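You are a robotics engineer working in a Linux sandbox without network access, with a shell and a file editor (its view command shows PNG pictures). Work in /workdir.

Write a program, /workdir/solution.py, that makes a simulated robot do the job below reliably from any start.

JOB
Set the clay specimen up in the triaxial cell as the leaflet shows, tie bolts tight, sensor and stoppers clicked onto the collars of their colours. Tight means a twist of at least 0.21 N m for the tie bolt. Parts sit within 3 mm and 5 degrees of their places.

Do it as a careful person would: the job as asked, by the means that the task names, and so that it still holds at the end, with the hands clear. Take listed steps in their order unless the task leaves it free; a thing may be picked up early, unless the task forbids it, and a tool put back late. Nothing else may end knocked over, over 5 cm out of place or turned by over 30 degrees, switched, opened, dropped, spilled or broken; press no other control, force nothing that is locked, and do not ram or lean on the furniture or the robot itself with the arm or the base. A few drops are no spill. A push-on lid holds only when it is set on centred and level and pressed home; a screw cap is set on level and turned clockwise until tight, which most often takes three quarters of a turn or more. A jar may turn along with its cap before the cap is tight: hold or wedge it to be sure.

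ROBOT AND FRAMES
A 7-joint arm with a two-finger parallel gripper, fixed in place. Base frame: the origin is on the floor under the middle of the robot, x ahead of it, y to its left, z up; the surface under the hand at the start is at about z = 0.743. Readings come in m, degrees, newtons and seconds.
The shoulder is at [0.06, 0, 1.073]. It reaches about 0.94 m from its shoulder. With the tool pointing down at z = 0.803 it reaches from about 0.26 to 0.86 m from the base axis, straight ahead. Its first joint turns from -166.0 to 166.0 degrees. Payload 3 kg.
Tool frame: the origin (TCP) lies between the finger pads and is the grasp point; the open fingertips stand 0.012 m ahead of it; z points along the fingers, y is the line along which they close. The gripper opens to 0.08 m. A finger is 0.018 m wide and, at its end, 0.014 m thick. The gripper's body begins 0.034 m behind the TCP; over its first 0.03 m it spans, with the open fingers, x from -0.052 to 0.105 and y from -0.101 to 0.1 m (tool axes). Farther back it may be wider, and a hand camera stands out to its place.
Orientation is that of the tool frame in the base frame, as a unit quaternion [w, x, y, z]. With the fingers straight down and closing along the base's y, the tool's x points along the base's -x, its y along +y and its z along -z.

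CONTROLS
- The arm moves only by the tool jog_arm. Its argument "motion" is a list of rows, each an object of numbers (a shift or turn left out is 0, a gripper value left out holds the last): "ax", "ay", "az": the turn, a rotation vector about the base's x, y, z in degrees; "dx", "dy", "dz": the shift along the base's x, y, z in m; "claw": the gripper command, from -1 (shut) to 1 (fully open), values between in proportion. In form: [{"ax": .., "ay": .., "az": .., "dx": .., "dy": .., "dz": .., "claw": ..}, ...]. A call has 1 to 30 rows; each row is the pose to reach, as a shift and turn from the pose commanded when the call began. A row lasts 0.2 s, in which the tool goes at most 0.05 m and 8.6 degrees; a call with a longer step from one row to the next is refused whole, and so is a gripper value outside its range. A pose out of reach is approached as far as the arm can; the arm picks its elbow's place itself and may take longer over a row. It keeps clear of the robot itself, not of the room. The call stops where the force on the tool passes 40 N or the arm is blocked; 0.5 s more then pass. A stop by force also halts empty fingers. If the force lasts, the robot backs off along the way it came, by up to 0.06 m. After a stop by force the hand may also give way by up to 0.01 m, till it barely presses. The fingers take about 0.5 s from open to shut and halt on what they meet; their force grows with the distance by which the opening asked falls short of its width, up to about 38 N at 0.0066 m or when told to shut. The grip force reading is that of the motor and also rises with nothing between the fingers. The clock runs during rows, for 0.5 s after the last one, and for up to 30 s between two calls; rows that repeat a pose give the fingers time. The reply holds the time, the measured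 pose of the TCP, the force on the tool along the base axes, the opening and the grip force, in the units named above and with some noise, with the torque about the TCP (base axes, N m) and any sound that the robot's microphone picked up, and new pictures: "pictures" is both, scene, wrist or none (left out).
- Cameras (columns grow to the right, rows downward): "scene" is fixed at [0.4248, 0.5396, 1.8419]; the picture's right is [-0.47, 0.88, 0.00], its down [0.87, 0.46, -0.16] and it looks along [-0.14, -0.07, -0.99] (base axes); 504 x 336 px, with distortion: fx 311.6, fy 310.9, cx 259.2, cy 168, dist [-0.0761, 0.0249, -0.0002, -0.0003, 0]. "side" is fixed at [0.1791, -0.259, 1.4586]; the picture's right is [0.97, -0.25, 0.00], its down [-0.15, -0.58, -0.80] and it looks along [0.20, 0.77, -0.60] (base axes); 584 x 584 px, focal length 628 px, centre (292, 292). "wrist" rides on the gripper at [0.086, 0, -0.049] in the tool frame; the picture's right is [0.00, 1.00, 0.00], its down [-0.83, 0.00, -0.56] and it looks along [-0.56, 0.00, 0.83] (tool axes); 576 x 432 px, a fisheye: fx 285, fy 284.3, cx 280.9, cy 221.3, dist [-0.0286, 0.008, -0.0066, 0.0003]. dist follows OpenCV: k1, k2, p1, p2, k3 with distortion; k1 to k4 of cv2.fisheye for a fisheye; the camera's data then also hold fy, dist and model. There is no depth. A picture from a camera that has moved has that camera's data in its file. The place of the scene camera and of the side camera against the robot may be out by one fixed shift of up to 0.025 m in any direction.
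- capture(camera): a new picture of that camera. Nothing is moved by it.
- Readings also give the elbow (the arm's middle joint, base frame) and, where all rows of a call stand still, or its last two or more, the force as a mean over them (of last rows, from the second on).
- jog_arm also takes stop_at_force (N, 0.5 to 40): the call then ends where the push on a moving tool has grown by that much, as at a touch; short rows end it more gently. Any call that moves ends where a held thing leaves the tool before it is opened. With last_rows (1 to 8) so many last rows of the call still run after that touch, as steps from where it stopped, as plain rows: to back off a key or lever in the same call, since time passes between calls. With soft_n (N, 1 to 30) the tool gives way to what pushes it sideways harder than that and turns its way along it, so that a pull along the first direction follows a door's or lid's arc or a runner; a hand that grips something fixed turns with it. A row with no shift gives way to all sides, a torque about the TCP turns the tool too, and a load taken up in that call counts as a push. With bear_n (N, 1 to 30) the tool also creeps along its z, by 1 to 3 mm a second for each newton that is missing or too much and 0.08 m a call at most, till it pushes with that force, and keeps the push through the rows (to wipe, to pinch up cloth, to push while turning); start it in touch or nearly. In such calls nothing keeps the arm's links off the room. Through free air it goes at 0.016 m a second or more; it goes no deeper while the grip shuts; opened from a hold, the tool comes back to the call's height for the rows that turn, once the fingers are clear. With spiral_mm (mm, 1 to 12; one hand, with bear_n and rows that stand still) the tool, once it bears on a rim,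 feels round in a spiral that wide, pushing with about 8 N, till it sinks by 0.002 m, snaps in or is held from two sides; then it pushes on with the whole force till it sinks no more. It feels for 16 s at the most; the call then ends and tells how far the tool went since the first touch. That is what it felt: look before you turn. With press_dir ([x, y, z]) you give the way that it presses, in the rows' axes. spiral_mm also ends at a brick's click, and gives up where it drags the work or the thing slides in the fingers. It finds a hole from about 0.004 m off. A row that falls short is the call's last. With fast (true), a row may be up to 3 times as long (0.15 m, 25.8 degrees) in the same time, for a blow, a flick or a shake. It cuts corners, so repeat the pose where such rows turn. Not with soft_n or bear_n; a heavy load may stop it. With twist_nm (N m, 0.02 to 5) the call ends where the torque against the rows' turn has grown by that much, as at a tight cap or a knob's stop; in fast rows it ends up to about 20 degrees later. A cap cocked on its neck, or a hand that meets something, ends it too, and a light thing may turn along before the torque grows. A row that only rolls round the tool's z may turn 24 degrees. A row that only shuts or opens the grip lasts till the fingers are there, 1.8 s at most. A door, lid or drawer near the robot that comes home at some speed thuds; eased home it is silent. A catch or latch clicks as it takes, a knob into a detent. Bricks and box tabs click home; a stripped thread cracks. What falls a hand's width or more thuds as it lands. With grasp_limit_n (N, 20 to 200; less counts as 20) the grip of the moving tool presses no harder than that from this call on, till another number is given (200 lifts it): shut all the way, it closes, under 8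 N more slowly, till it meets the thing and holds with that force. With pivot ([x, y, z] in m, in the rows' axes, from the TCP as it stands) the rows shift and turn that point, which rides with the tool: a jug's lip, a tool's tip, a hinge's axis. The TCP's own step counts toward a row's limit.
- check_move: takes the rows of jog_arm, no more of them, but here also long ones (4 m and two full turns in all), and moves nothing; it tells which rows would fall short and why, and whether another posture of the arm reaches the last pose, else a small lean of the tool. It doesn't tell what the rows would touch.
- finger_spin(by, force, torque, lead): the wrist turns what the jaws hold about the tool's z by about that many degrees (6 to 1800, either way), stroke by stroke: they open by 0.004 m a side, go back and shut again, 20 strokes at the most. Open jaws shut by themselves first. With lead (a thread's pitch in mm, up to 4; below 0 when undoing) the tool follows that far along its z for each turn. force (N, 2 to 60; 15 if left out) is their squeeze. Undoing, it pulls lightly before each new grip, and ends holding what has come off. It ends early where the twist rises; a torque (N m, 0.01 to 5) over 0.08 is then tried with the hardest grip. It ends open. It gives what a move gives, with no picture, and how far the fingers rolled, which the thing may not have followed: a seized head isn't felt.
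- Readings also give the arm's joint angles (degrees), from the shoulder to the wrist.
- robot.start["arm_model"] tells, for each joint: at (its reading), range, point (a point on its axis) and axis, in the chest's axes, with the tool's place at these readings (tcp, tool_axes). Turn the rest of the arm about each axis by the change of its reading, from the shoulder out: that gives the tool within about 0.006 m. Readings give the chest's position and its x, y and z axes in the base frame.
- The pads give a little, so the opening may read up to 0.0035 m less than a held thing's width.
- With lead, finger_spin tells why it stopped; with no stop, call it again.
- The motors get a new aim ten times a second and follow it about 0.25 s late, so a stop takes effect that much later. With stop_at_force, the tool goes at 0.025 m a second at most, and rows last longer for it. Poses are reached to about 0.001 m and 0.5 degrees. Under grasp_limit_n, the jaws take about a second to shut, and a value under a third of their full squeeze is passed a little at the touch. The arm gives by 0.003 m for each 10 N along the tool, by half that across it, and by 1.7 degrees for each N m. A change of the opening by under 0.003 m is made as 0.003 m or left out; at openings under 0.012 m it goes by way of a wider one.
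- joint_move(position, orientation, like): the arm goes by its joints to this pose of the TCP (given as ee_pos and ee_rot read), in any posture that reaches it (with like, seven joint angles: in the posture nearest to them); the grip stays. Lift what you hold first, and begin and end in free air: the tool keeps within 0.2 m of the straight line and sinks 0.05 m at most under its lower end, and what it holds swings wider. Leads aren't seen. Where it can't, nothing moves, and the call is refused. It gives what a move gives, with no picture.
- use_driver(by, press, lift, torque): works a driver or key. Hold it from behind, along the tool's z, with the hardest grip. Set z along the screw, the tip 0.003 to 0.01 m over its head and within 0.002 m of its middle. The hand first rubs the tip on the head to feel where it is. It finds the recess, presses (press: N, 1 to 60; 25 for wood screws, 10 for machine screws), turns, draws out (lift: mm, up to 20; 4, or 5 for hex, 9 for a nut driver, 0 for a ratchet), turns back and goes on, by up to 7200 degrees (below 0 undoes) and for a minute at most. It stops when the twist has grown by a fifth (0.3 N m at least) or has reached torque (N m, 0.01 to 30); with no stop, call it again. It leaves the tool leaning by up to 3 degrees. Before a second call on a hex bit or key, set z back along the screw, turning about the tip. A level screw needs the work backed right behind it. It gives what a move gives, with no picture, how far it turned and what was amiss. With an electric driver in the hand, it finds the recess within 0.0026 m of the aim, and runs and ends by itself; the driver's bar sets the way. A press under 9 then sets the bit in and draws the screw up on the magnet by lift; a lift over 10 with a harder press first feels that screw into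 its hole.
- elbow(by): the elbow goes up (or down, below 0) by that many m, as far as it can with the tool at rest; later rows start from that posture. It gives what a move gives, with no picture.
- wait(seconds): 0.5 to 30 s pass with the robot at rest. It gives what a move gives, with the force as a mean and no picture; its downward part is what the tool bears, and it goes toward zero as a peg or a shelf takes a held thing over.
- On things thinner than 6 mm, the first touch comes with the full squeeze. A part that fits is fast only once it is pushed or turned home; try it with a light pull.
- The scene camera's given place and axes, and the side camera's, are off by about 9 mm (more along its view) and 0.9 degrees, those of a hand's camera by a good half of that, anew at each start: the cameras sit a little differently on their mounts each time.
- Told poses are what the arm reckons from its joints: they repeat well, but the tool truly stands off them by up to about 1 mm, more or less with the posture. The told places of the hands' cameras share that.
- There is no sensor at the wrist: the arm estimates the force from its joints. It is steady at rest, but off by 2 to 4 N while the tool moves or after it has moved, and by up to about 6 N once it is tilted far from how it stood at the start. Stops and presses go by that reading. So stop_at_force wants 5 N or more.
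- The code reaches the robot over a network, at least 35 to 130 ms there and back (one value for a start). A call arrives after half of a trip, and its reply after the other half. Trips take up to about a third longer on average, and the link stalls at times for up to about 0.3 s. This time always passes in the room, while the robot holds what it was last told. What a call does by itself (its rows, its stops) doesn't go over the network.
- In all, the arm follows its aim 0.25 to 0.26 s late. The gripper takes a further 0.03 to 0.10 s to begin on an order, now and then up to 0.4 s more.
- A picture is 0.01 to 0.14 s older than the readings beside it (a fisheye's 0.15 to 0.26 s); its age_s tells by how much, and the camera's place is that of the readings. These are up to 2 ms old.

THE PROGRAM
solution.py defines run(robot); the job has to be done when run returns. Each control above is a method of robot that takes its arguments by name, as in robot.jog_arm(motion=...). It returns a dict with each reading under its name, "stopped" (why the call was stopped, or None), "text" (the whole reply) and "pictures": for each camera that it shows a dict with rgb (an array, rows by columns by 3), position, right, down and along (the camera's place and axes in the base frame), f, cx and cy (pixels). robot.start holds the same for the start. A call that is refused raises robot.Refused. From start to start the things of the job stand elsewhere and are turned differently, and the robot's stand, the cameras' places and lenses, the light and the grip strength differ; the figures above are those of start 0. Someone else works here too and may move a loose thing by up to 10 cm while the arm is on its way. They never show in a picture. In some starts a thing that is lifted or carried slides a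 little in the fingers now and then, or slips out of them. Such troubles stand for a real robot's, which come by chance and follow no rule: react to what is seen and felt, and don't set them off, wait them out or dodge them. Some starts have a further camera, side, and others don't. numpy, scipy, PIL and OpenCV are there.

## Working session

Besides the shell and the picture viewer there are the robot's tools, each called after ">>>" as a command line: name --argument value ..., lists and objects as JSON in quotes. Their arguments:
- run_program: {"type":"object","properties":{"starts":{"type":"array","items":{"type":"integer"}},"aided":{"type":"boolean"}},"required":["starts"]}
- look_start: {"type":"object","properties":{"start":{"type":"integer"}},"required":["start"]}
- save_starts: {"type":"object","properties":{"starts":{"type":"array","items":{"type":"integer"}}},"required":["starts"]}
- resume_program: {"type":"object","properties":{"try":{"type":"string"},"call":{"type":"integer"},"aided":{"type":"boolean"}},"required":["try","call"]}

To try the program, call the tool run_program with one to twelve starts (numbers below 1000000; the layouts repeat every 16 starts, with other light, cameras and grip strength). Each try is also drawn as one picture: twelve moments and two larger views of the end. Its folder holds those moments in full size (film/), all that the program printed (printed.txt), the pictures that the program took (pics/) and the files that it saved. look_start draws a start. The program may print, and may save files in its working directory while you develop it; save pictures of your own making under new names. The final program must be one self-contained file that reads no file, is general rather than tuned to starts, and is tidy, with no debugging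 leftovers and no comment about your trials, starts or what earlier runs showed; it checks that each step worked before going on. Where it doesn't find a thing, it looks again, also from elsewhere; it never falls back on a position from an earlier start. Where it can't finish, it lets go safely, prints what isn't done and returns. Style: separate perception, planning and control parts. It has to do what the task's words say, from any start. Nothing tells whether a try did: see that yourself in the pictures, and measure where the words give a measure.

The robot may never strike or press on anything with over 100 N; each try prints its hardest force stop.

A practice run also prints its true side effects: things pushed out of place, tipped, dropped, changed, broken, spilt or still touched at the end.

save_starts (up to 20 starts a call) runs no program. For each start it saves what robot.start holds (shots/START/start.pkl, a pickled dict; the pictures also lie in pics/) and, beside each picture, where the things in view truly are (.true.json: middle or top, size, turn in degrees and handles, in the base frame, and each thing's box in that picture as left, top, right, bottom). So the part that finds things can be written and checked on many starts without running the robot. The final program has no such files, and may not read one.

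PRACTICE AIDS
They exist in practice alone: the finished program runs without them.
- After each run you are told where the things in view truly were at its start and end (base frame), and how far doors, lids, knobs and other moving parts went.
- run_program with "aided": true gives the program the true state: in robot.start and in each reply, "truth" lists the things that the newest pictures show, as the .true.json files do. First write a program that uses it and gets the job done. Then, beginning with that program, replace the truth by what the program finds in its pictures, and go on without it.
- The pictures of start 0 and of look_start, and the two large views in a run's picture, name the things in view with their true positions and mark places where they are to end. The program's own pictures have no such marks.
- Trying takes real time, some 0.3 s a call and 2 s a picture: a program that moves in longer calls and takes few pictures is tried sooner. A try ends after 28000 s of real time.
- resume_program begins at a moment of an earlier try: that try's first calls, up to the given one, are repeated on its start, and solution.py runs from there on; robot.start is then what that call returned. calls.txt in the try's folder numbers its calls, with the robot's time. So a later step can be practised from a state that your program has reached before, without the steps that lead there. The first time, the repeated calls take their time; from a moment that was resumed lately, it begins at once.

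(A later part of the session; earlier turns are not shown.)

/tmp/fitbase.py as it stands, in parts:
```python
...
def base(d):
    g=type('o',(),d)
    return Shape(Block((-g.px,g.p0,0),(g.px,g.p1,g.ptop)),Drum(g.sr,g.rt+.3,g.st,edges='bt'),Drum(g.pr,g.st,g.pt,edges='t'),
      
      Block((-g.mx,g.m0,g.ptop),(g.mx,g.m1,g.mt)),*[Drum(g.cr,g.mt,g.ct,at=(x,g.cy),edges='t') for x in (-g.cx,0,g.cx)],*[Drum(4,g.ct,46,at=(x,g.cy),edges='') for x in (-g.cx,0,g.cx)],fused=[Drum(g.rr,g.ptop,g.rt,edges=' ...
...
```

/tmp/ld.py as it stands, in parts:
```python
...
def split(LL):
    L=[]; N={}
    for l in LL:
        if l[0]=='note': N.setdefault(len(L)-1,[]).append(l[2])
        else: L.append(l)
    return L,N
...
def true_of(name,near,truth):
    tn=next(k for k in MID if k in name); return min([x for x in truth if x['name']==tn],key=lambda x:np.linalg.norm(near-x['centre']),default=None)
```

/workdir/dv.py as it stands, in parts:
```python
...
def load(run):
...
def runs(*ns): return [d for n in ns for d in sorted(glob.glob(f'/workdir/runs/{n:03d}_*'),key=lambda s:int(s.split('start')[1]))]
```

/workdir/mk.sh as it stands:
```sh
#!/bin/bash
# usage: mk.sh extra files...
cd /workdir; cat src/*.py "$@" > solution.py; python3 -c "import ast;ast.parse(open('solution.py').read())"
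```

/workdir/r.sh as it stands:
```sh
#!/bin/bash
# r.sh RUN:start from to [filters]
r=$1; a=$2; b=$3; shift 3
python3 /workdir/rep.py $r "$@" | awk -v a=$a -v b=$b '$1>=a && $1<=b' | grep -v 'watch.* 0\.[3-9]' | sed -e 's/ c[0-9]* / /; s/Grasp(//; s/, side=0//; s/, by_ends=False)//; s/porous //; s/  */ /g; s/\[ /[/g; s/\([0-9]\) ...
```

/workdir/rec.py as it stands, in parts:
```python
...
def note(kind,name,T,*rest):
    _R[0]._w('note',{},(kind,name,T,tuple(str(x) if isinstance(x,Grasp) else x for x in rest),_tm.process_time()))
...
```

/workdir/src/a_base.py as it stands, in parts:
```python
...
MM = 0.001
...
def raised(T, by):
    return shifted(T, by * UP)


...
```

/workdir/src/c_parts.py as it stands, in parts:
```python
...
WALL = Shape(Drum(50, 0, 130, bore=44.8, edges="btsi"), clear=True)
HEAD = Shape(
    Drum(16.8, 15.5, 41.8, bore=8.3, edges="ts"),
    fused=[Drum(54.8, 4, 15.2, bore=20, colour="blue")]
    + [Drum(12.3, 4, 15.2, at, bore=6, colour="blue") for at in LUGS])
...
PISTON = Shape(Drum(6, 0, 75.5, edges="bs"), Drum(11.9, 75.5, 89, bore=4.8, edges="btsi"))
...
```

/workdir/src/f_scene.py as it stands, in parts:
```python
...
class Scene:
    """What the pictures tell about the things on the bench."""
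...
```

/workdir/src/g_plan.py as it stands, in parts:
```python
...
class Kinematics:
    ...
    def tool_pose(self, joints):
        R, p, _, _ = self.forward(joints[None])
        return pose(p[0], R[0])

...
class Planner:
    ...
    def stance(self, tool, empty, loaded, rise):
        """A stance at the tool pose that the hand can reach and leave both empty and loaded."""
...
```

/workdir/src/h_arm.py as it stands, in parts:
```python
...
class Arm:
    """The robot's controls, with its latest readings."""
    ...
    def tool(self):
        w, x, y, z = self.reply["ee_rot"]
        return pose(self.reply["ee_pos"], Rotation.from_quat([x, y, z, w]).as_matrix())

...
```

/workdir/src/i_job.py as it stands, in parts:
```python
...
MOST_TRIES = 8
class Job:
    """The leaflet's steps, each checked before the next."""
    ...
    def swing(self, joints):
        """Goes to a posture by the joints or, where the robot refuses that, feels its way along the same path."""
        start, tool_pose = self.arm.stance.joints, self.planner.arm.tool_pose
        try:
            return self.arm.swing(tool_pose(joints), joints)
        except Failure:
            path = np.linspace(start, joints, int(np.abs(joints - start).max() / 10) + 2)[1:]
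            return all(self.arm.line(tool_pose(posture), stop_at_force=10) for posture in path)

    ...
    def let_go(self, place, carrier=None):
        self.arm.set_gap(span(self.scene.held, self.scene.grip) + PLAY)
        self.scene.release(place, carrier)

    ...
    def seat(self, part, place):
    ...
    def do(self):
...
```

```bash
cd /workdir && for s in 33 34 35 36 37 39; do echo == $s; ./r.sh 24:$s 0 9999 setback | head -4; done; cat trk.py calls.py
```

```text
== 33
247 STOP joint_move the held thing left the tool; the commanded pose is now the measured one
247 t470 setback set the cell head in the cell head slipped out of the fingers
411 STOP finger_spin the twist at the wrist rose to the torque asked for
426 STOP finger_spin the twist at the wrist rose to the torque asked for
== 34
80 STOP joint_move the held thing left the tool; the commanded pose is now the measured one
80 t179 setback set the lower disc in the lower porous disc slipped out of the fingers
338 t650 setback set the tie bolt 2 in the tie bolt 2 does not sit right
422 STOP finger_spin the twist at the wrist rose to the torque asked for
== 35
367 STOP finger_spin the twist at the wrist rose to the torque asked for
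383 STOP finger_spin the twist at the wrist rose to the torque asked for
398 STOP finger_spin the twist at the wrist rose to the torque asked for
406 STOP finger_spin the twist at the wrist rose to the torque asked for
== 36
319 STOP jog_arm stopped in row 7: the held thing left the tool; the commanded pose is now the measured one
319 t605 setback set the tie bolt 3 in the tie bolt 3 slipped out of the fingers
376 STOP finger_spin the twist at the wrist rose to the torque asked for
391 STOP finger_spin the twist at the wrist rose to the torque asked for
== 37
175 t346 setback set the cell wall in the cell wall had left its place
366 STOP finger_spin the twist at the wrist rose to the torque asked for
382 STOP finger_spin the twist at the wrist rose to the torque asked for
398 STOP finger_spin the twist at the wrist rose to the torque asked for
== 39
91 STOP joint_move the held thing left the tool; the commanded pose is now the measured one
91 t215 setback set the lower disc in the lower porous disc slipped out of the fingers
142 STOP jog_arm stopped in row 2: the held thing left the tool; the commanded pose is now the measured one
142 t302 setback set the clay specimen in the clay specimen slipped out of the fingers
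# trk.py RUN:start name : truth track
import sys
from dv import *
a=sys.argv[1].split(':'); d=[d for d in runs(int(a[0])) if d.endswith('start'+a[1])][0]
last={}; n=-1
with open(d+'/log.pkl','rb') as f:
  while True:
    try: k,kw,r=pickle.load(f)
    except EOFError: break
    if k=='note':
        if r[0]=='setback': print(n,'setback',r[3][0])
        continue
    n+=1
    if not isinstance(r,dict): continue
    if r.get('heard'): print(n,'t%.0f'%r['time_s'],k,'heard',r['heard'],r['ee_pos'],r['stopped'])
    for nm in sys.argv[2:]:
        cur=[(x['centre'],x['yaw'],x['tilt']) for x in (r.get('truth') or []) if nm in x['name']] if r.get('pictures') else []
        for c in cur:
            if not any(np.linalg.norm(np.subtract(c[0],o[0]))<0.002 for o in last.get(nm,[])): print(n,'t%.0f'%r['time_s'],nm,*c,'tool',r['ee_pos'],r['finger_gap'])
        if cur: last[nm]=(last.get(nm,[])+cur)[-(1 if len(cur)==1 and 'bolt' not in nm and 'disc' not in nm else 12):]
import sys
from dv import *
a=sys.argv[1].split(':'); d=[d for d in runs(int(a[0])) if len(a)==1 or d.endswith('start'+a[1])][0]
L=[l for l in load(d) if l[0]!='note']
skip=('chest','elbow','time_s','joints allow','ee_rot')
for s in sys.argv[2:]:
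    s=[int(x) for x in s.split('-')]
    for n in range(s[0],min(s[-1]+1,len(L))):
        k,kw,r=L[n]; kw=dict(kw)
        if 'motion' in kw: kw['motion']=(len(kw['motion']),{a:round(b,4) for a,b in kw['motion'][-1].items() if abs(b)>(0.2 if a[0]=='a' else 1e-4)})
        for x in ('like','position'):
            if x in kw: kw[x]=np.round(kw[x],0 if x=='like' else 3).tolist()
        kw.pop('orientation',None)
        print(n,k,kw,'->',r if isinstance(r,str) else '; '.join(l for l in r['text'].split('\n') if not l.startswith(skip))[:520])
```

```bash
cd /workdir && cat > slips.py <<'E'
# slips.py RUNS : every slip-out: time since grip, height, speed, where it ended
exec(open('/tmp/ld.py').read())
def stream(d):
    with open(d+'/log.pkl','rb') as f:
        while True:
            try: yield pickle.load(f)
            except EOFError: return
for a in sys.argv[1].split(','):
  for d in runs(int(a)):
    n=-1; last=None; pend=None; prev=None; out=[]; cnt=0
    for k,kw,r in stream(d):
        if k=='note':
            if r[0]=='gap': g=(n,last['time_s'],np.array(last['ee_pos']),r[1]); cnt+=1
            if r[0]=='setback' and 'slipped' in r[3][0]:
                p=np.array(last['ee_pos']); pend=(g[3],p)
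                print(d[-11:],n,g[3],lastk,'dt %.1f'%(last['time_s']-g[1]),'moved',((p-g[2])/MM).round(),end=' ')
            continue
        n+=1
        if isinstance(r,dict):
            last=r; lastk=k
            if pend and r.get('pictures') and r.get('truth'):
                x=true_of(pend[0],pend[1],r['truth'])
                print('->',x and (((np.array(x['centre'])-g[2])/MM).round(),x['tilt'])); pend=None
    if pend: print()
E
python3 slips.py 24,22,21,20; python3 trk.py 24:36 red | grep -v heard | tail -22
```

```text
024_start33 247 cell head joint_move dt 7.6 moved [ 30. -74. 128.] -> (array([  9., -46., -13.]), 0)
024_start33 623 pressure sensor jog_arm dt 3.0 moved [ 0.  0. 20.] -> (array([14.,  1., -6.]), 90)
024_start34 80 lower porous disc joint_move dt 10.6 moved [-18.  94. 135.] -> (array([-13.,  86., -32.]), 0)
024_start35 572 blue stopper joint_move dt 12.4 moved [-58.   1. 192.] -> (array([  28., -117.,   -4.]), 90)
024_start36 319 tie bolt 3 jog_arm dt 2.8 moved [-0. -0. 46.] -> (array([ -4.,  -6., -85.]), 3)
024_start36 746 red stopper joint_move dt 11.9 moved [ -1. -34. 140.] -> (array([  50.,  -25., -744.]), 90)
024_start37 643 red stopper jog_arm dt 2.7 moved [ 0.  1. 21.] -> (array([ 3., -6., -3.]), 90)
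024_start39 91 lower porous disc joint_move dt 12.1 moved [-70. 140. 112.] -> (array([  0.,   1., -11.]), 180)
024_start39 142 clay specimen jog_arm dt 5.1 moved [ 0.  0. 35.] -> (array([ -3.,   4., -25.]), 0)
022_start11 676 blue stopper joint_move dt 9.8 moved [-44.  43.  94.] -> (array([-38., -14.,  -5.]), 90)
022_start11 879 pressure sensor joint_move dt 7.0 moved [-38. -25.  94.] -> (array([ 0., -9., 11.]), 180)
022_start15 120 clay specimen jog_arm dt 4.9 moved [ 0. -0. 34.] -> (array([  1.,  -1., -25.]), 0)
/020_start2 249 tie bolt 1 jog_arm dt 1.7 moved [ 0. -1. 43.] -> (array([ -1.,  -2., -87.]), 3)
/020_start6 333 cell wall jog_arm dt 355.4 moved [-312. -283.  207.] -> (array([-398., -258.,  -47.]), 118)
0 t0 red [0.326, 0.503, 0.75] 0.0 90 tool [0.1488, 0.4114, 1.0795] 0.08
319 setback the tie bolt 3 slipped out of the fingers
617 setback the blue stopper did not go down
741 t1945 red [0.327, 0.503, 0.765] 91.0 90 tool [0.3174, 0.5026, 0.7701] 0.0212
746 setback the red stopper slipped out of the fingers
749 t1958 red [0.367, 0.477, 0.011] -1.0 90 tool [0.3457, 0.4317, 0.9267] 0.08
771 setback the red stopper was not found
788 setback the red stopper was not found
806 setback the red stopper was not found
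822 setback the red stopper was not found
838 setback the red stopper was not found
856 setback the red stopper was not found
874 setback the red stopper was not found
891 setback the red stopper was not found
```

```bash
cd /workdir && python3 calls.py 24:36 740-749 | cut -c1-520; python3 pics.py 24:36 735 743 749 752
```

```text
740 jog_arm {'motion': (2, {'dz': 0.015})} -> ee_pos: [0.3175, 0.5026, 0.7703]; ft_force: [-0.9, -0.6, -0.9]; wrist_torque: [-0.19, 0.11, 0.14]; finger_gap: 0.0212; gripper_force: 21.5; joint angles: [74.3, 35.4, -3.2, 121.0, -84.7, 43.0, -33.0]
741 jog_arm {'motion': (2, {}), 'pictures': 'wrist'} -> ee_pos: [0.3174, 0.5026, 0.7701]; ft_force: [-0.9, -0.5, -0.8]; mean force: [-0.89, -0.5, -0.83]; wrist_torque: [-0.2, 0.1, 0.14]; finger_gap: 0.0212; gripper_force: 21.1; joint angles: [74.3, 35.4, -3.2, 121.0, -84.7, 43.0, -32.9]
742 jog_arm {'motion': (5, {'dz': 0.05})} -> ee_pos: [0.317, 0.5025, 0.8211]; ft_force: [-2.0, 0.0, -1.2]; wrist_torque: [-0.27, -0.12, 0.17]; finger_gap: 0.0212; gripper_force: 21.3; joint angles: [73.5, 28.0, -2.2, 124.5, -81.2, 44.1, -38.5]
743 joint_move {'position': [0.317, 0.502, 0.859], 'like': [73.0, 23.0, -2.0, 126.0, -78.0, 45.0, -43.0]} -> ee_pos: [0.3171, 0.5023, 0.8591]; ft_force: [-1.2, -1.1, -2.2]; wrist_torque: [-0.04, 0.02, 0.3]; finger_gap: 0.0212; gripper_force: 21.1; joint angles: [72.9, 22.6, -1.4, 126.4, -78.1, 45.2, -43.1]
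744 joint_move {'position': [0.321, 0.462, 0.857], 'like': [68.0, 20.0, -2.0, 127.0, -42.0, 45.0, -63.0]} -> ee_pos: [0.3205, 0.4617, 0.8571]; ft_force: [-2.2, 0.3, 0.9]; wrist_torque: [-0.21, -0.08, 0.12]; finger_gap: 0.0212; gripper_force: 20.7; joint angles: [66.6, 19.9, 0.1, 126.9, -42.8, 44.9, -61.9]
745 joint_move {'position': [0.312, 0.452, 0.867], 'like': [63.0, 17.0, -2.0, 127.0, -6.0, 44.0, -82.0]} -> ee_pos: [0.3118, 0.4517, 0.8674]; ft_force: [0.5, 0.5, 0.4]; wrist_torque: [-0.06, 0.12, -0.02]; finger_gap: 0.0212; gripper_force: 20.6; joint angles: [61.2, 17.1, 0.7, 127.5, -7.0, 44.2, -81.4]
746 joint_move {'position': [0.316, 0.468, 0.895], 'like': [59.0, 15.0, -2.0, 128.0, 30.0, 44.0, -102.0]} -> ee_pos: [0.3157, 0.4681, 0.8949]; ft_force: [-1.4, -0.8, -0.1]; wrist_torque: [0.07, -0.15, -0.08]; finger_gap: 0.0; gripper_force: 16.8; joint angles: [55.9, 14.6, 1.3, 127.9, 28.9, 43.6, -100.6]; heard: thud; stopped: the held thing left the tool; the commanded pose is now the measured one
747 jog_arm {'motion': (4, {'claw': 1.0})} -> ee_pos: [0.3156, 0.4681, 0.8948]; ft_force: [-1.5, -0.8, -0.1]; mean force: [-1.48, -0.77, -0.09]; wrist_torque: [0.09, -0.15, -0.08]; finger_gap: 0.08; gripper_force: 0.1; joint angles: [55.9, 14.6, 1.3, 127.9, 28.9, 43.6, -100.6]; heard: thud, thud, thud
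748 joint_move {'position': [0.346, 0.432, 0.927], 'like': [61.0, 8.0, -3.0, 132.0, -7.0, 42.0, -68.0]} -> ee_pos: [0.3457, 0.4316, 0.9268]; ft_force: [-2.7, -0.3, -0.7]; wrist_torque: [-0.16, -0.4, -0.1]; finger_gap: 0.08; gripper_force: 0.0; joint angles: [63.5, 7.7, -6.0, 132.0, -5.6, 41.9, -69.0]
749 jog_arm {'motion': (2, {}), 'pictures': 'wrist'} -> ee_pos: [0.3457, 0.4317, 0.9267]; ft_force: [-2.6, -0.2, -0.8]; mean force: [-2.63, -0.25, -0.79]; wrist_torque: [-0.18, -0.39, -0.1]; finger_gap: 0.08; gripper_force: 0.1; joint angles: [63.5, 7.8, -6.0, 132.0, -5.5, 42.0, -69.1]
```

View /workdir/runs/024_start36/film.png

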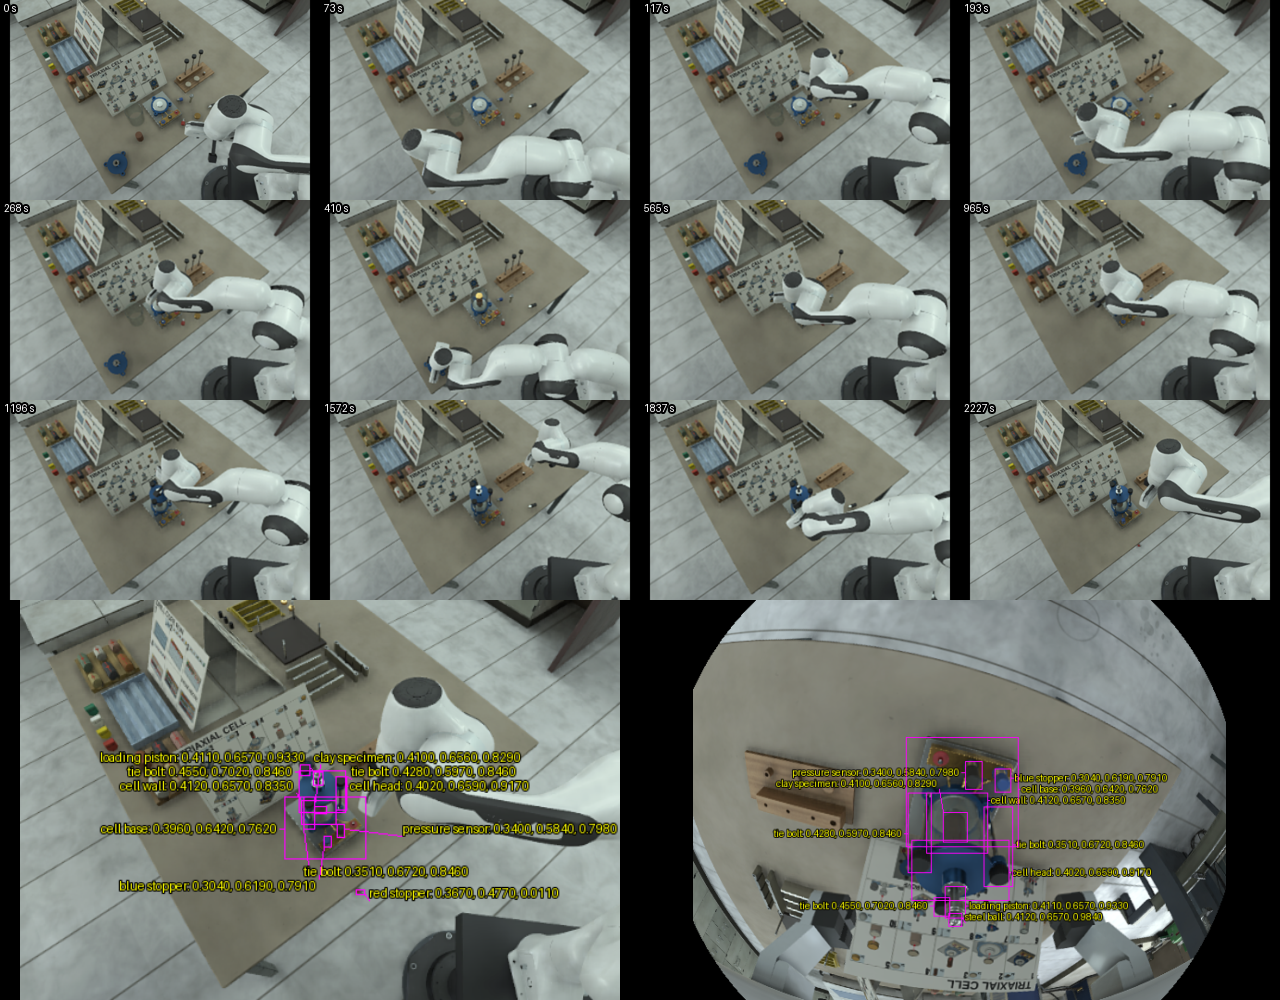

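```bash
cd /workdir && mkdir -p old/v5 && cp src/* old/v5/
cat > exp6.py <<'E'

# ---- practice only: the whole job (no tightening), each part let fall once on its way ----
_D=dict(t=None,done=set(),gone=set()); MOST_TRIES=5; _print=print
_WHICH=globals().get('_WHICH','')
def print(*a):
    if not str(a[0]).startswith('Setback'): _print(*a)
_call,_take,_lose,_inspect=Arm.call,Scene.take,Scene.lose,Job.inspect
def _take2(S,part,view):
    _take(S,part,view); _D['t']=None
    if part not in _D['done'] and any(w in part.name for w in _WHICH.split(',')): _D['t']=_D['j'].arm.reply['time_s']+_D['rng'].uniform(2.5,12)
def _call2(A,control,**kw):
    j,rng=_D['j'],_D['rng']; way=None
    if j.scene.held and _D['t'] and A.reply['time_s']+2>_D['t'] and 'stop_at_force' not in kw:
        if control=='joint_move':
            a,b=A.stance.joints,np.array(kw['like']); s=rng.uniform(0.05,0.7); T=j.planner.arm.tool_pose(a+s*(b-a)); t,_D['t']=_D['t'],None
            A.swing(T,a+s*(b-a)); way=(j.planner.arm.tool_pose(a+(s+0.3)*(b-a))-T)[:3,3]; way*=min(1,0.07/(np.linalg.norm(way)+1e-9))
        elif control=='jog_arm' and 'pictures' not in kw and 'dx' in kw['motion'][0]:
            r=kw['motion'][min(3,len(kw['motion'])-1)]; way=np.array([r['dx'],r['dy'],r['dz']])
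    if way is None: return _call(A,control,**kw)
    rows=[dict(zip(('dx','dy','dz'),(way*k/4).tolist())) for k in (1,2,3,4)]
    rows[1]['claw']=float(min(1,2*(A.gap+0.008)/0.08-1)); _D['t']=None; _D['done'].add(j.scene.held)
    _call(A,'jog_arm',motion=rows); _call(A,'jog_arm',motion=[{'claw':-1.0}]*4)
    note('drop',j.scene.held.name,A.tool@j.scene.grip)
    A.reply=dict(A.reply,stopped='dropped')
def _lose2(S,thing):
    if thing not in _D['gone']: _lose(S,thing)
Arm.call,Scene.take,Scene.lose=_call2,_take2,_lose2
Job.inspect=lambda j,p: p in _D['gone'] or _inspect(j,p)
def _run(robot):
    j=_D['j']=Job(robot); S=j.scene; _D['rng']=np.random.default_rng(int(robot.start['pictures']['wrist']['rgb'].sum()))
    j.torques=dict.fromkeys(j.torques,1.0)
    for _ in range(8):
        try: j.do(); break
        except Failure as f:
            part=next((p for p in S.lost+S.parts if p in S.parts and not p.seated),None)
            _print('FAILED',part and part.name); note('failed',part and part.name,None)
            if part is None: break
            if S.held: j.let_go(j.arm.tool@S.grip)
            names=[p.name for p in S.parts]; i=S.parts.index(part)
            for p in S.parts[i:11] if part.shape in (WALL,HEAD,PISTON) else [part]:
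                _D['gone'].add(p); p.seated=True; p.carrier=S.base
                if p.pose is None: p.pose=raised(S.base.pose,-1)
            if i<4:
                for p in S.parts[i+1:4]: p.seat=(0,0,p.seat[2]-part.length)
E
./mk.sh rec.py exp6.py; du -sh runs; rm -rf runs/0{0,1}[0-9]_* 2>/dev/null; du -sh runs
```

```text
6.0G	runs
4.6G	runs
```

>>> run_program --starts '[40,41,43,44,45,46,47,48,49,50]' --aided true

```text
start 40: the program ran to its end; ended at 2814 s after 1360 calls; force stops 0; side effects: none; picture: runs/025_start40/film.png
truly, at the start (base frame, m): porous disc middle [0.58, 0.484, 0.762], turned 43.0 degrees; clay specimen middle [0.155, 0.564, 0.775], turned -145.0 degrees; porous disc middle [0.631, 0.428, 0.762], turned 43.0 degrees; top platen middle [0.109, 0.62, 0.745], turned 157.0 degrees; cell wall middle [0.233, 0.684, 0.802], turned -78.0 degrees; cell head middle [0.105, 0.83, 0.758], turned 17.0 degrees; loading piston middle [0.26, 0.467, 0.781], turned 43.0 degrees; steel ball middle [0.678, 0.377, 0.769], turned 43.0 degrees; tie bolt middle [0.645, 0.509, 0.835], turned 43.0 degrees; tie bolt middle [0.686, 0.465, 0.835], turned 43.0 degrees; tie bolt middle [0.726, 0.421, 0.835], turned 43.0 degrees; blue stopper middle [0.478, 0.238, 0.748], turned -6.0 degrees; pressure sensor middle [0.392, 0.294, 0.748], turned -169.0 degrees; red stopper middle [0.377, 0.418, 0.748], turned 95.0 degrees
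truly, at the end (base frame, m): porous disc middle [0.382, 0.574, 0.785], turned 136.0 degrees; clay specimen middle [0.523, 0.459, 0.756], turned -120.0 degrees; porous disc middle [0.49, 0.419, 0.74], turned -11.0 degrees; top platen middle [0.553, 0.385, 0.745], turned -110.0 degrees; cell wall middle [0.373, 0.585, 0.833], turned -5.0 degrees; cell head middle [0.381, 0.591, 0.915], turned -51.0 degrees; loading piston middle [0.26, 0.467, 0.781], turned 43.0 degrees; steel ball middle [0.678, 0.377, 0.769], turned 43.0 degrees; tie bolt middle [0.645, 0.509, 0.835], turned 43.0 degrees; tie bolt middle [0.686, 0.465, 0.835], turned 43.0 degrees; tie bolt middle [0.726, 0.421, 0.835], turned 42.0 degrees; blue stopper middle [0.533, 0.299, 0.747], turned -69.0 degrees; pressure sensor middle [0.099, 0.176, 0.057], turned 89.0 degrees; red stopper middle [0.326, 0.481, 0.788], turned -69.0 degrees; cell base middle [0.356, 0.571, 0.76], turned -50.0 degrees; parts holder middle [0.658, 0.44, 0.759], turned -47.0 degrees
FAILED clay specimen
FAILED top platen
FAILED lower porous disc
FAILED upper porous disc
FAILED cell wall
FAILED blue stopper
FAILED pressure sensor
real 3186 cpu 643

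start 41: the program ran to its end; ended at 2806 s after 1553 calls; force stops 0; side effects: none; picture: runs/025_start41/film.png
truly, at the start (base frame, m): porous disc middle [0.625, 0.519, 0.775], turned 20.0 degrees; clay specimen middle [0.322, 0.778, 0.788], turned -51.0 degrees; porous disc middle [0.651, 0.449, 0.775], turned 20.0 degrees; top platen middle [0.106, 0.636, 0.758], turned 151.0 degrees; cell wall middle [0.246, 0.691, 0.815], turned 43.0 degrees; cell head middle [0.153, 0.834, 0.771], turned -13.0 degrees; loading piston middle [0.545, 0.592, 0.794], turned 21.0 degrees; steel ball middle [0.676, 0.383, 0.782], turned 20.0 degrees; tie bolt middle [0.695, 0.518, 0.848], turned 20.0 degrees; tie bolt middle [0.716, 0.462, 0.848], turned 20.0 degrees; tie bolt middle [0.737, 0.406, 0.848], turned 20.0 degrees; blue stopper middle [0.443, 0.34, 0.761], turned -146.0 degrees; pressure sensor middle [0.614, 0.277, 0.761], turned -97.0 degrees; red stopper middle [0.214, 0.513, 0.761], turned 66.0 degrees; cell base middle [0.386, 0.602, 0.773], turned -45.0 degrees
truly, at the end (base frame, m): porous disc middle [0.403, 0.619, 0.798], turned 144.0 degrees; clay specimen middle [0.408, 0.623, 0.839], turned -95.0 degrees; porous disc middle [0.417, 0.631, 0.88], turned -20.0 degrees; top platen middle [0.367, 0.546, 0.78], turned -142.0 degrees; cell wall middle [0.401, 0.618, 0.846], turned -59.0 degrees; cell head middle [0.392, 0.621, 0.928], turned 73.0 degrees; loading piston middle [0.401, 0.619, 0.941], turned 47.0 degrees; steel ball middle [0.517, 0.548, 0.758], turned 78.0 degrees; tie bolt middle [0.446, 0.661, 0.864], turned 9.0 degrees; tie bolt middle [0.528, 0.617, 0.759], turned -149.0 degrees; tie bolt middle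 [0.455, 0.563, 0.837], turned 53.0 degrees; blue stopper middle [0.294, 0.581, 0.801], turned 139.0 degrees; pressure sensor middle [0.329, 0.546, 0.808], turned -71.0 degrees; red stopper middle [0.364, 0.51, 0.801], turned -18.0 degrees; cell base middle [0.386, 0.602, 0.773], turned -45.0 degrees; parts holder middle [0.681, 0.449, 0.772], turned -70.0 degrees
FAILED upper porous disc
FAILED top platen
FAILED tie bolt 2
FAILED tie bolt 3
FAILED loading piston
real 3407 cpu 708

start 43: the program ran to its end; ended at 2023 s after 975 calls; force stops 0; side effects: tx tie0 was dropped, not set down; tx wall was dropped, not set down; tx tie2 was dropped, not set down; picture: runs/025_start43/film.png
truly, at the start (base frame, m): porous disc middle [0.591, 0.361, 0.755], turned 28.0 degrees; clay specimen middle [0.241, 0.497, 0.768], turned 13.0 degrees; porous disc middle [0.626, 0.295, 0.755], turned 28.0 degrees; top platen middle [0.264, 0.623, 0.738], turned -159.0 degrees; cell wall middle [0.381, 0.687, 0.795], turned 26.0 degrees; cell head middle [0.22, 0.798, 0.751], turned -81.0 degrees; loading piston middle [0.455, 0.358, 0.775], turned -88.0 degrees; steel ball middle [0.659, 0.234, 0.762], turned 28.0 degrees; tie bolt middle [0.66, 0.37, 0.828], turned 28.0 degrees; tie bolt middle [0.688, 0.317, 0.828], turned 28.0 degrees; tie bolt middle [0.716, 0.265, 0.828], turned 28.0 degrees; blue stopper middle [0.401, 0.34, 0.741], turned 24.0 degrees; pressure sensor middle [0.535, 0.203, 0.741], turned 113.0 degrees; red stopper middle [0.533, 0.105, 0.741], turned 29.0 degrees
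truly, at the end (base frame, m): porous disc middle [0.466, 0.591, 0.746], turned -154.0 degrees; clay specimen middle [0.436, 0.398, 0.759], turned 3.0 degrees; porous disc middle [0.451, 0.514, 0.778], turned -72.0 degrees; top platen middle [0.451, 0.515, 0.789], turned -3.0 degrees; cell wall middle [0.451, 0.515, 0.826], turned -46.0 degrees; cell head middle [0.452, 0.505, 0.908], turned -179.0 degrees; loading piston middle [0.46, 0.318, 0.74], turned 27.0 degrees; steel ball middle [0.66, 0.234, 0.762], turned 28.0 degrees; tie bolt middle [0.505, 0.546, 0.845], turned 43.0 degrees; tie bolt middle [0.639, 0.281, 0.764], turned -78.0 degrees; tie bolt middle [0.452, 0.452, 0.844], turned -135.0 degrees; blue stopper middle [0.338, 0.506, 0.781], turned -67.0 degrees; pressure sensor middle [0.363, 0.463, 0.788], turned -105.0 degrees; red stopper middle [0.389, 0.42, 0.781], turned 86.0 degrees; cell base middle [0.433, 0.504, 0.753], turned -60.0 degrees; parts holder middle [0.656, 0.3, 0.753], turned -62.0 degrees
FAILED lower porous disc
FAILED clay specimen
FAILED top platen
FAILED upper porous disc
FAILED tie bolt 2
FAILED loading piston
real 2893 cpu 621

start 44: the program ran to its end; ended at 2719 s after 1244 calls; force stops 0; side effects: tx head was dropped, not set down; tx wall was dropped, not set down; tx black was dropped, not set down; picture: runs/025_start44/film.png
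truly, at the start (base frame, m): porous disc middle [0.367, 0.346, 0.771], turned 78.0 degrees; clay specimen middle [-0.1, 0.535, 0.784], turned -118.0 degrees; porous disc middle [0.44, 0.331, 0.771], turned 78.0 degrees; top platen middle [0.037, 0.712, 0.754], turned -117.0 degrees; cell wall middle [0.016, 0.57, 0.811], turned 64.0 degrees; cell head middle [-0.153, 0.701, 0.767], turned 85.0 degrees; loading piston middle [0.304, 0.493, 0.79], turned -42.0 degrees; steel ball middle [0.509, 0.316, 0.778], turned 78.0 degrees; tie bolt middle [0.405, 0.404, 0.844], turned 78.0 degrees; tie bolt middle [0.464, 0.392, 0.844], turned 78.0 degrees; tie bolt middle [0.522, 0.38, 0.844], turned 78.0 degrees; blue stopper middle [0.26, 0.428, 0.757], turned -75.0 degrees; pressure sensor middle [0.43, 0.572, 0.757], turned 171.0 degrees; red stopper middle [0.061, 0.438, 0.757], turned 116.0 degrees; cell base middle [0.181, 0.542, 0.769], turned -32.0 degrees
truly, at the end (base frame, m): 
FAILED lower porous disc
FAILED clay specimen
FAILED upper porous disc
FAILED top platen
FAILED cell head
FAILED blue stopper
FAILED red stopper
real 3715 cpu 915

start 45: the program ran to its end; ended at 1539 s after 789 calls; force stops 0; side effects: none; picture: runs/025_start45/film.png
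truly, at the start (base frame, m): porous disc middle [0.721, 0.114, 0.772], turned -11.0 degrees; clay specimen middle [0.403, 0.477, 0.784], turned -63.0 degrees; porous disc middle [0.707, 0.04, 0.772], turned -11.0 degrees; top platen middle [0.402, 0.568, 0.754], turned -79.0 degrees; cell wall middle [0.54, 0.507, 0.811], turned 36.0 degrees; cell head middle [0.52, 0.697, 0.767], turned -13.0 degrees; loading piston middle [0.691, 0.502, 0.791], turned -130.0 degrees; steel ball middle [0.695, -0.029, 0.779], turned -11.0 degrees; tie bolt middle [0.781, 0.078, 0.845], turned -11.0 degrees; tie bolt middle [0.77, 0.018, 0.845], turned -11.0 degrees; tie bolt middle [0.759, -0.04, 0.845], turned -11.0 degrees; blue stopper middle [0.577, 0.201, 0.757], turned -140.0 degrees; pressure sensor middle [0.533, 0.018, 0.757], turned -92.0 degrees; red stopper middle [0.571, -0.114, 0.757], turned 111.0 degrees
truly, at the end (base frame, m): porous disc middle [0.62, 0.317, 0.795], turned -31.0 degrees; clay specimen middle [0.621, 0.316, 0.836], turned -60.0 degrees; porous disc middle [0.62, 0.316, 0.877], turned 26.0 degrees; top platen middle [0.621, 0.317, 0.888], turned -72.0 degrees; cell wall middle [0.628, 0.309, 0.845], turned -49.0 degrees; cell head middle [0.627, 0.313, 0.928], turned 34.0 degrees; loading piston middle [0.691, 0.502, 0.791], turned -130.0 degrees; steel ball middle [0.691, -0.031, 0.779], turned -12.0 degrees; tie bolt middle [0.777, 0.075, 0.844], turned -11.0 degrees; tie bolt middle [0.763, 0.014, 0.845], turned -12.0 degrees; tie bolt middle [0.753, -0.043, 0.844], turned -11.0 degrees; blue stopper middle [0.577, 0.201, 0.757], turned -140.0 degrees; pressure sensor middle [0.519, 0.31, 0.805], turned 144.0 degrees; red stopper middle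 [0.522, 0.26, 0.798], turned -102.0 degrees; cell base middle [0.599, 0.315, 0.769], turned -86.0 degrees; parts holder middle [0.731, 0.023, 0.769], turned -101.0 degrees
FAILED top platen
FAILED lower porous disc
FAILED clay specimen
FAILED upper porous disc
FAILED cell wall
FAILED blue stopper
real 2080 cpu 399

start 46: the program ran to its end; ended at 2648 s after 1339 calls; force stops 0; side effects: tx piston was dropped, not set down; tx tie0 was dropped, not set down; tx black was dropped, not set down; tx tie2 was dropped, not set down; tx wall was dropped, not set down; picture: runs/025_start46/film.png
truly, at the start (base frame, m): porous disc middle [0.564, 0.463, 0.765], turned 55.0 degrees; clay specimen middle [0.337, 0.396, 0.777], turned -66.0 degrees; porous disc middle [0.626, 0.42, 0.765], turned 55.0 degrees; top platen middle [0.167, 0.563, 0.747], turned -4.0 degrees; cell wall middle [0.207, 0.847, 0.804], turned 55.0 degrees; cell head middle [0.076, 0.738, 0.76], turned 127.0 degrees; loading piston middle [0.284, 0.775, 0.784], turned 138.0 degrees; steel ball middle [0.683, 0.38, 0.772], turned 55.0 degrees; tie bolt middle [0.622, 0.502, 0.837], turned 55.0 degrees; tie bolt middle [0.671, 0.468, 0.837], turned 55.0 degrees; tie bolt middle [0.72, 0.434, 0.837], turned 55.0 degrees; blue stopper middle [0.358, 0.317, 0.75], turned 103.0 degrees; pressure sensor middle [0.534, 0.331, 0.75], turned 15.0 degrees; red stopper middle [0.448, 0.259, 0.75], turned 55.0 degrees; cell base middle [0.362, 0.586, 0.762], turned -50.0 degrees; parts holder middle [0.65, 0.438, 0.762], turned -35.0 degrees
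truly, at the end (base frame, m): porous disc middle [0.379, 0.601, 0.787], turned 96.0 degrees; clay specimen middle [0.379, 0.602, 0.829], turned -150.0 degrees; porous disc middle [0.379, 0.601, 0.87], turned -15.0 degrees; top platen middle [0.379, 0.6, 0.881], turned -38.0 degrees; cell wall middle [0.379, 0.601, 0.835], turned 17.0 degrees; cell head middle [0.381, 0.591, 0.917], turned -170.0 degrees; loading piston middle [0.379, 0.6, 0.933], turned 101.0 degrees; steel ball middle [0.683, 0.38, 0.772], turned 55.0 degrees; tie bolt middle [0.426, 0.64, 0.854], turned 98.0 degrees; tie bolt middle [0.32, 0.621, 0.854], turned -123.0 degrees; tie bolt middle [0.389, 0.539, 0.854], turned 39.0 degrees; blue stopper middle [0.268, 0.573, 0.79], turned -130.0 degrees; pressure sensor middle [0.309, 0.602, 0.78], turned -74.0 degrees; red stopper middle [0.333, 0.496, 0.79], turned -47.0 degrees; cell base middle [0.362, 0.586, 0.762], turned -50.0 degrees; parts holder middle [0.65, 0.438, 0.762], turned -35.0 degrees
FAILED top platen
FAILED lower porous disc
FAILED clay specimen
FAILED upper porous disc
FAILED steel ball
FAILED pressure sensor
real 3053 cpu 532

start 47: the program ran to its end; ended at 2896 s after 1457 calls; force stops 0; side effects: tx black on the floor; tx tie0 was dropped, not set down; tx tie1 was dropped, not set down; tx wall was dropped, not set down; tx tie2 was dropped, not set down; picture: runs/025_start47/film.png
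truly, at the start (base frame, m): porous disc middle [0.534, 0.404, 0.755], turned 34.0 degrees; clay specimen middle [0.286, 0.407, 0.768], turned 177.0 degrees; porous disc middle [0.576, 0.342, 0.755], turned 34.0 degrees; top platen middle [0.225, 0.669, 0.738], turned -170.0 degrees; cell wall middle [0.301, 0.815, 0.795], turned -146.0 degrees; cell head middle [0.118, 0.768, 0.751], turned -57.0 degrees; loading piston middle [0.778, 0.286, 0.775], turned 81.0 degrees; steel ball middle [0.615, 0.284, 0.763], turned 34.0 degrees; tie bolt middle [0.602, 0.419, 0.828], turned 34.0 degrees; tie bolt middle [0.636, 0.369, 0.828], turned 34.0 degrees; tie bolt middle [0.669, 0.32, 0.828], turned 34.0 degrees; blue stopper middle [0.443, 0.303, 0.741], turned 14.0 degrees; pressure sensor middle [0.339, 0.355, 0.741], turned 81.0 degrees; red stopper middle [0.439, 0.211, 0.741], turned 159.0 degrees; cell base middle [0.403, 0.535, 0.753], turned -55.0 degrees; parts holder middle [0.605, 0.349, 0.753], turned -56.0 degrees
truly, at the end (base frame, m): porous disc middle [0.465, 0.471, 0.742], turned -100.0 degrees; clay specimen middle [0.419, 0.415, 0.749], turned -39.0 degrees; porous disc middle [0.422, 0.548, 0.778], turned -163.0 degrees; top platen middle [0.422, 0.547, 0.79], turned 109.0 degrees; cell wall middle [0.421, 0.547, 0.826], turned 146.0 degrees; cell head middle [0.421, 0.536, 0.908], turned -174.0 degrees; loading piston middle [0.421, 0.547, 0.923], turned 83.0 degrees; steel ball middle [0.945, 0.242, 0.738], turned 4.0 degrees; tie bolt middle [0.471, 0.583, 0.845], turned 136.0 degrees; tie bolt middle [0.275, 0.583, 0.74], turned 168.0 degrees; tie bolt middle [0.427, 0.486, 0.845], turned 32.0 degrees; blue stopper middle [0.309, 0.529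, 0.781], turned 112.0 degrees; pressure sensor middle [0.711, 0.42, 0.001], turned -28.0 degrees; red stopper middle [0.367, 0.447, 0.781], turned 164.0 degrees; cell base middle [0.403, 0.535, 0.753], turned -55.0 degrees; parts holder middle [0.605, 0.349, 0.753], turned -56.0 degrees
FAILED lower porous disc
FAILED clay specimen
FAILED top platen
FAILED upper porous disc
FAILED tie bolt 2
FAILED pressure sensor
FAILED steel ball
real 3252 cpu 570

start 48: the program ran to its end; ended at 1647 s after 832 calls; force stops 1, the hardest at 42 N; side effects: none; picture: runs/025_start48/film.png
truly, at the start (base frame, m): porous disc middle [0.556, 0.432, 0.768], turned 51.0 degrees; clay specimen middle [0.083, 0.642, 0.781], turned 117.0 degrees; porous disc middle [0.614, 0.384, 0.768], turned 51.0 degrees; top platen middle [0.005, 0.747, 0.751], turned 106.0 degrees; cell wall middle [0.208, 0.68, 0.808], turned -30.0 degrees; cell head middle [0.118, 0.816, 0.764], turned -39.0 degrees; loading piston middle [0.384, 0.214, 0.787], turned 72.0 degrees; steel ball middle [0.669, 0.34, 0.775], turned 51.0 degrees; tie bolt middle [0.617, 0.466, 0.841], turned 51.0 degrees; tie bolt middle [0.664, 0.428, 0.841], turned 51.0 degrees; tie bolt middle [0.71, 0.39, 0.841], turned 51.0 degrees; blue stopper middle [0.226, 0.442, 0.754], turned -19.0 degrees; pressure sensor middle [0.316, 0.36, 0.754], turned -45.0 degrees; red stopper middle [0.157, 0.548, 0.754], turned 16.0 degrees; cell base middle [0.35, 0.548, 0.766], turned -50.0 degrees
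truly, at the end (base frame, m): porous disc middle [0.367, 0.561, 0.791], turned -27.0 degrees; clay specimen middle [0.283, 0.525, 0.791], turned -44.0 degrees; porous disc middle [0.614, 0.384, 0.768], turned 51.0 degrees; top platen middle [0.367, 0.562, 0.802], turned -103.0 degrees; cell wall middle [0.469, 0.491, 0.792], turned 136.0 degrees; cell head middle [0.118, 0.816, 0.764], turned -39.0 degrees; loading piston middle [0.384, 0.214, 0.787], turned 72.0 degrees; steel ball middle [0.669, 0.34, 0.775], turned 51.0 degrees; tie bolt middle [0.617, 0.466, 0.841], turned 51.0 degrees; tie bolt middle [0.664, 0.428, 0.841], turned 51.0 degrees; tie bolt middle [0.71, 0.39, 0.841], turned 51.0 degrees; blue stopper middle [0.289, 0.787, 0.754], turned -171.0 degrees; pressure sensor middle [0.434, 0.338, 0.753], turned -70.0 degrees; red stopper middle [0.32, 0.458, 0.794], turned -83.0 degrees; cell base middle [0.35, 0.548, 0.766], turned -50.0 degrees; parts holder middle [0.64, 0.4, 0.765], turned -39.0 degrees
FAILED clay specimen
FAILED upper porous disc
FAILED top platen
FAILED cell wall
FAILED blue stopper
FAILED pressure sensor
real 2121 cpu 416

start 49: the program ran to its end; ended at 2292 s after 1088 calls; force stops 0; side effects: tx black on the floor; tx piston was dropped, not set down; tx tie0 was dropped, not set down; tx tie2 was dropped, not set down; picture: runs/025_start49/film.png
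truly, at the start (base frame, m): porous disc middle [0.746, -0.217, 0.757], turned -11.0 degrees; clay specimen middle [0.599, 0.224, 0.77], turned 172.0 degrees; porous disc middle [0.732, -0.291, 0.757], turned -11.0 degrees; top platen middle [0.844, 0.339, 0.74], turned -160.0 degrees; cell wall middle [0.784, 0.209, 0.797], turned 156.0 degrees; cell head middle [0.64, 0.355, 0.753], turned 91.0 degrees; loading piston middle [0.513, -0.183, 0.777], turned 55.0 degrees; steel ball middle [0.718, -0.359, 0.764], turned -11.0 degrees; tie bolt middle [0.805, -0.254, 0.83], turned -11.0 degrees; tie bolt middle [0.794, -0.313, 0.83], turned -11.0 degrees; tie bolt middle [0.782, -0.372, 0.83], turned -11.0 degrees; blue stopper middle [0.54, -0.006, 0.743], turned 63.0 degrees; pressure sensor middle [0.496, -0.266, 0.743], turned 0.0 degrees; red stopper middle [0.661, -0.172, 0.743], turned 151.0 degrees
truly, at the end (base frame, m): porous disc middle [0.735, 0.02, 0.78], turned 174.0 degrees; clay specimen middle [0.672, 0.138, 0.751], turned -109.0 degrees; porous disc middle [0.735, 0.023, 0.786], turned 179.0 degrees; top platen middle [0.736, 0.022, 0.798], turned 81.0 degrees; cell wall middle [0.735, 0.023, 0.828], turned 162.0 degrees; cell head middle [0.745, 0.022, 0.91], turned -97.0 degrees; loading piston middle [0.941, -0.437, 0.742], turned 39.0 degrees; steel ball middle [0.718, -0.36, 0.764], turned -11.0 degrees; tie bolt middle [0.796, 0.015, 0.847], turned -151.0 degrees; tie bolt middle [0.711, 0.08, 0.846], turned 16.0 degrees; tie bolt middle [0.697, -0.027, 0.846], turned 85.0 degrees; blue stopper middle [0.64, 0.085, 0.783], turned 123.0 degrees; pressure sensor middle [0.344, -0.253, 0.003], turned -74.0 degrees; red stopper middle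 [0.627, -0.014, 0.783], turned -89.0 degrees; cell base middle [0.714, 0.026, 0.755], turned -97.0 degrees; parts holder middle [0.758, -0.306, 0.755], turned -101.0 degrees
FAILED clay specimen
FAILED loading piston
FAILED pressure sensor
real 3318 cpu 805

start 50: the program ran to its end; ended at 3636 s after 1847 calls; force stops 0; side effects: tx piston on the floor; tx tie2 was dropped, not set down; tx tie1 was dropped, not set down; tx wall was dropped, not set down; tx black was dropped, not set down; tx tie0 was dropped, not set down; picture: runs/025_start50/film.png
truly, at the start (base frame, m): porous disc middle [0.672, 0.273, 0.756], turned 8.0 degrees; clay specimen middle [0.394, 0.783, 0.769], turned -136.0 degrees; porous disc middle [0.682, 0.199, 0.756], turned 8.0 degrees; top platen middle [0.375, 0.533, 0.739], turned -113.0 degrees; cell wall middle [0.46, 0.64, 0.796], turned -129.0 degrees; cell head middle [0.255, 0.734, 0.752], turned 23.0 degrees; loading piston middle [0.723, 0.062, 0.786], turned 116.0 degrees; steel ball middle [0.691, 0.129, 0.764], turned 8.0 degrees; tie bolt middle [0.74, 0.257, 0.829], turned 8.0 degrees; tie bolt middle [0.748, 0.197, 0.829], turned 8.0 degrees; tie bolt middle [0.756, 0.138, 0.829], turned 8.0 degrees; blue stopper middle [0.478, 0.31, 0.742], turned -85.0 degrees; pressure sensor middle [0.536, 0.346, 0.742], turned -151.0 degrees; red stopper middle [0.534, 0.188, 0.742], turned 43.0 degrees; cell base middle [0.56, 0.49, 0.754], turned -57.0 degrees
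truly, at the end (base frame, m): porous disc middle [0.577, 0.501, 0.779], turned 76.0 degrees; clay specimen middle [0.577, 0.503, 0.821], turned 148.0 degrees; porous disc middle [0.579, 0.503, 0.862], turned 42.0 degrees; top platen middle [0.579, 0.501, 0.873], turned -154.0 degrees; cell wall middle [0.577, 0.502, 0.827], turned 66.0 degrees; cell head middle [0.578, 0.492, 0.909], turned -176.0 degrees; loading piston middle [0.281, 1.2, 0.001], turned 177.0 degrees; steel ball middle [0.692, 0.129, 0.764], turned 8.0 degrees; tie bolt middle [0.629, 0.536, 0.846], turned 155.0 degrees; tie bolt middle [0.522, 0.53, 0.846], turned 115.0 degrees; tie bolt middle [0.581, 0.44, 0.846], turned -37.0 degrees; blue stopper middle [0.465, 0.488, 0.782], turned 122.0 degrees; pressure sensor middle [0.492, 0.446, 0.789], turned -105.0 degrees; red stopper middle [0.52, 0.404, 0.782], turned -75.0 degrees; cell base middle [0.56, 0.49, 0.754], turned -57.0 degrees; parts holder middle [0.711, 0.192, 0.754], turned -82.0 degrees
FAILED lower porous disc
FAILED upper porous disc
FAILED top platen
FAILED clay specimen
FAILED loading piston
real 3743 cpu 809
```

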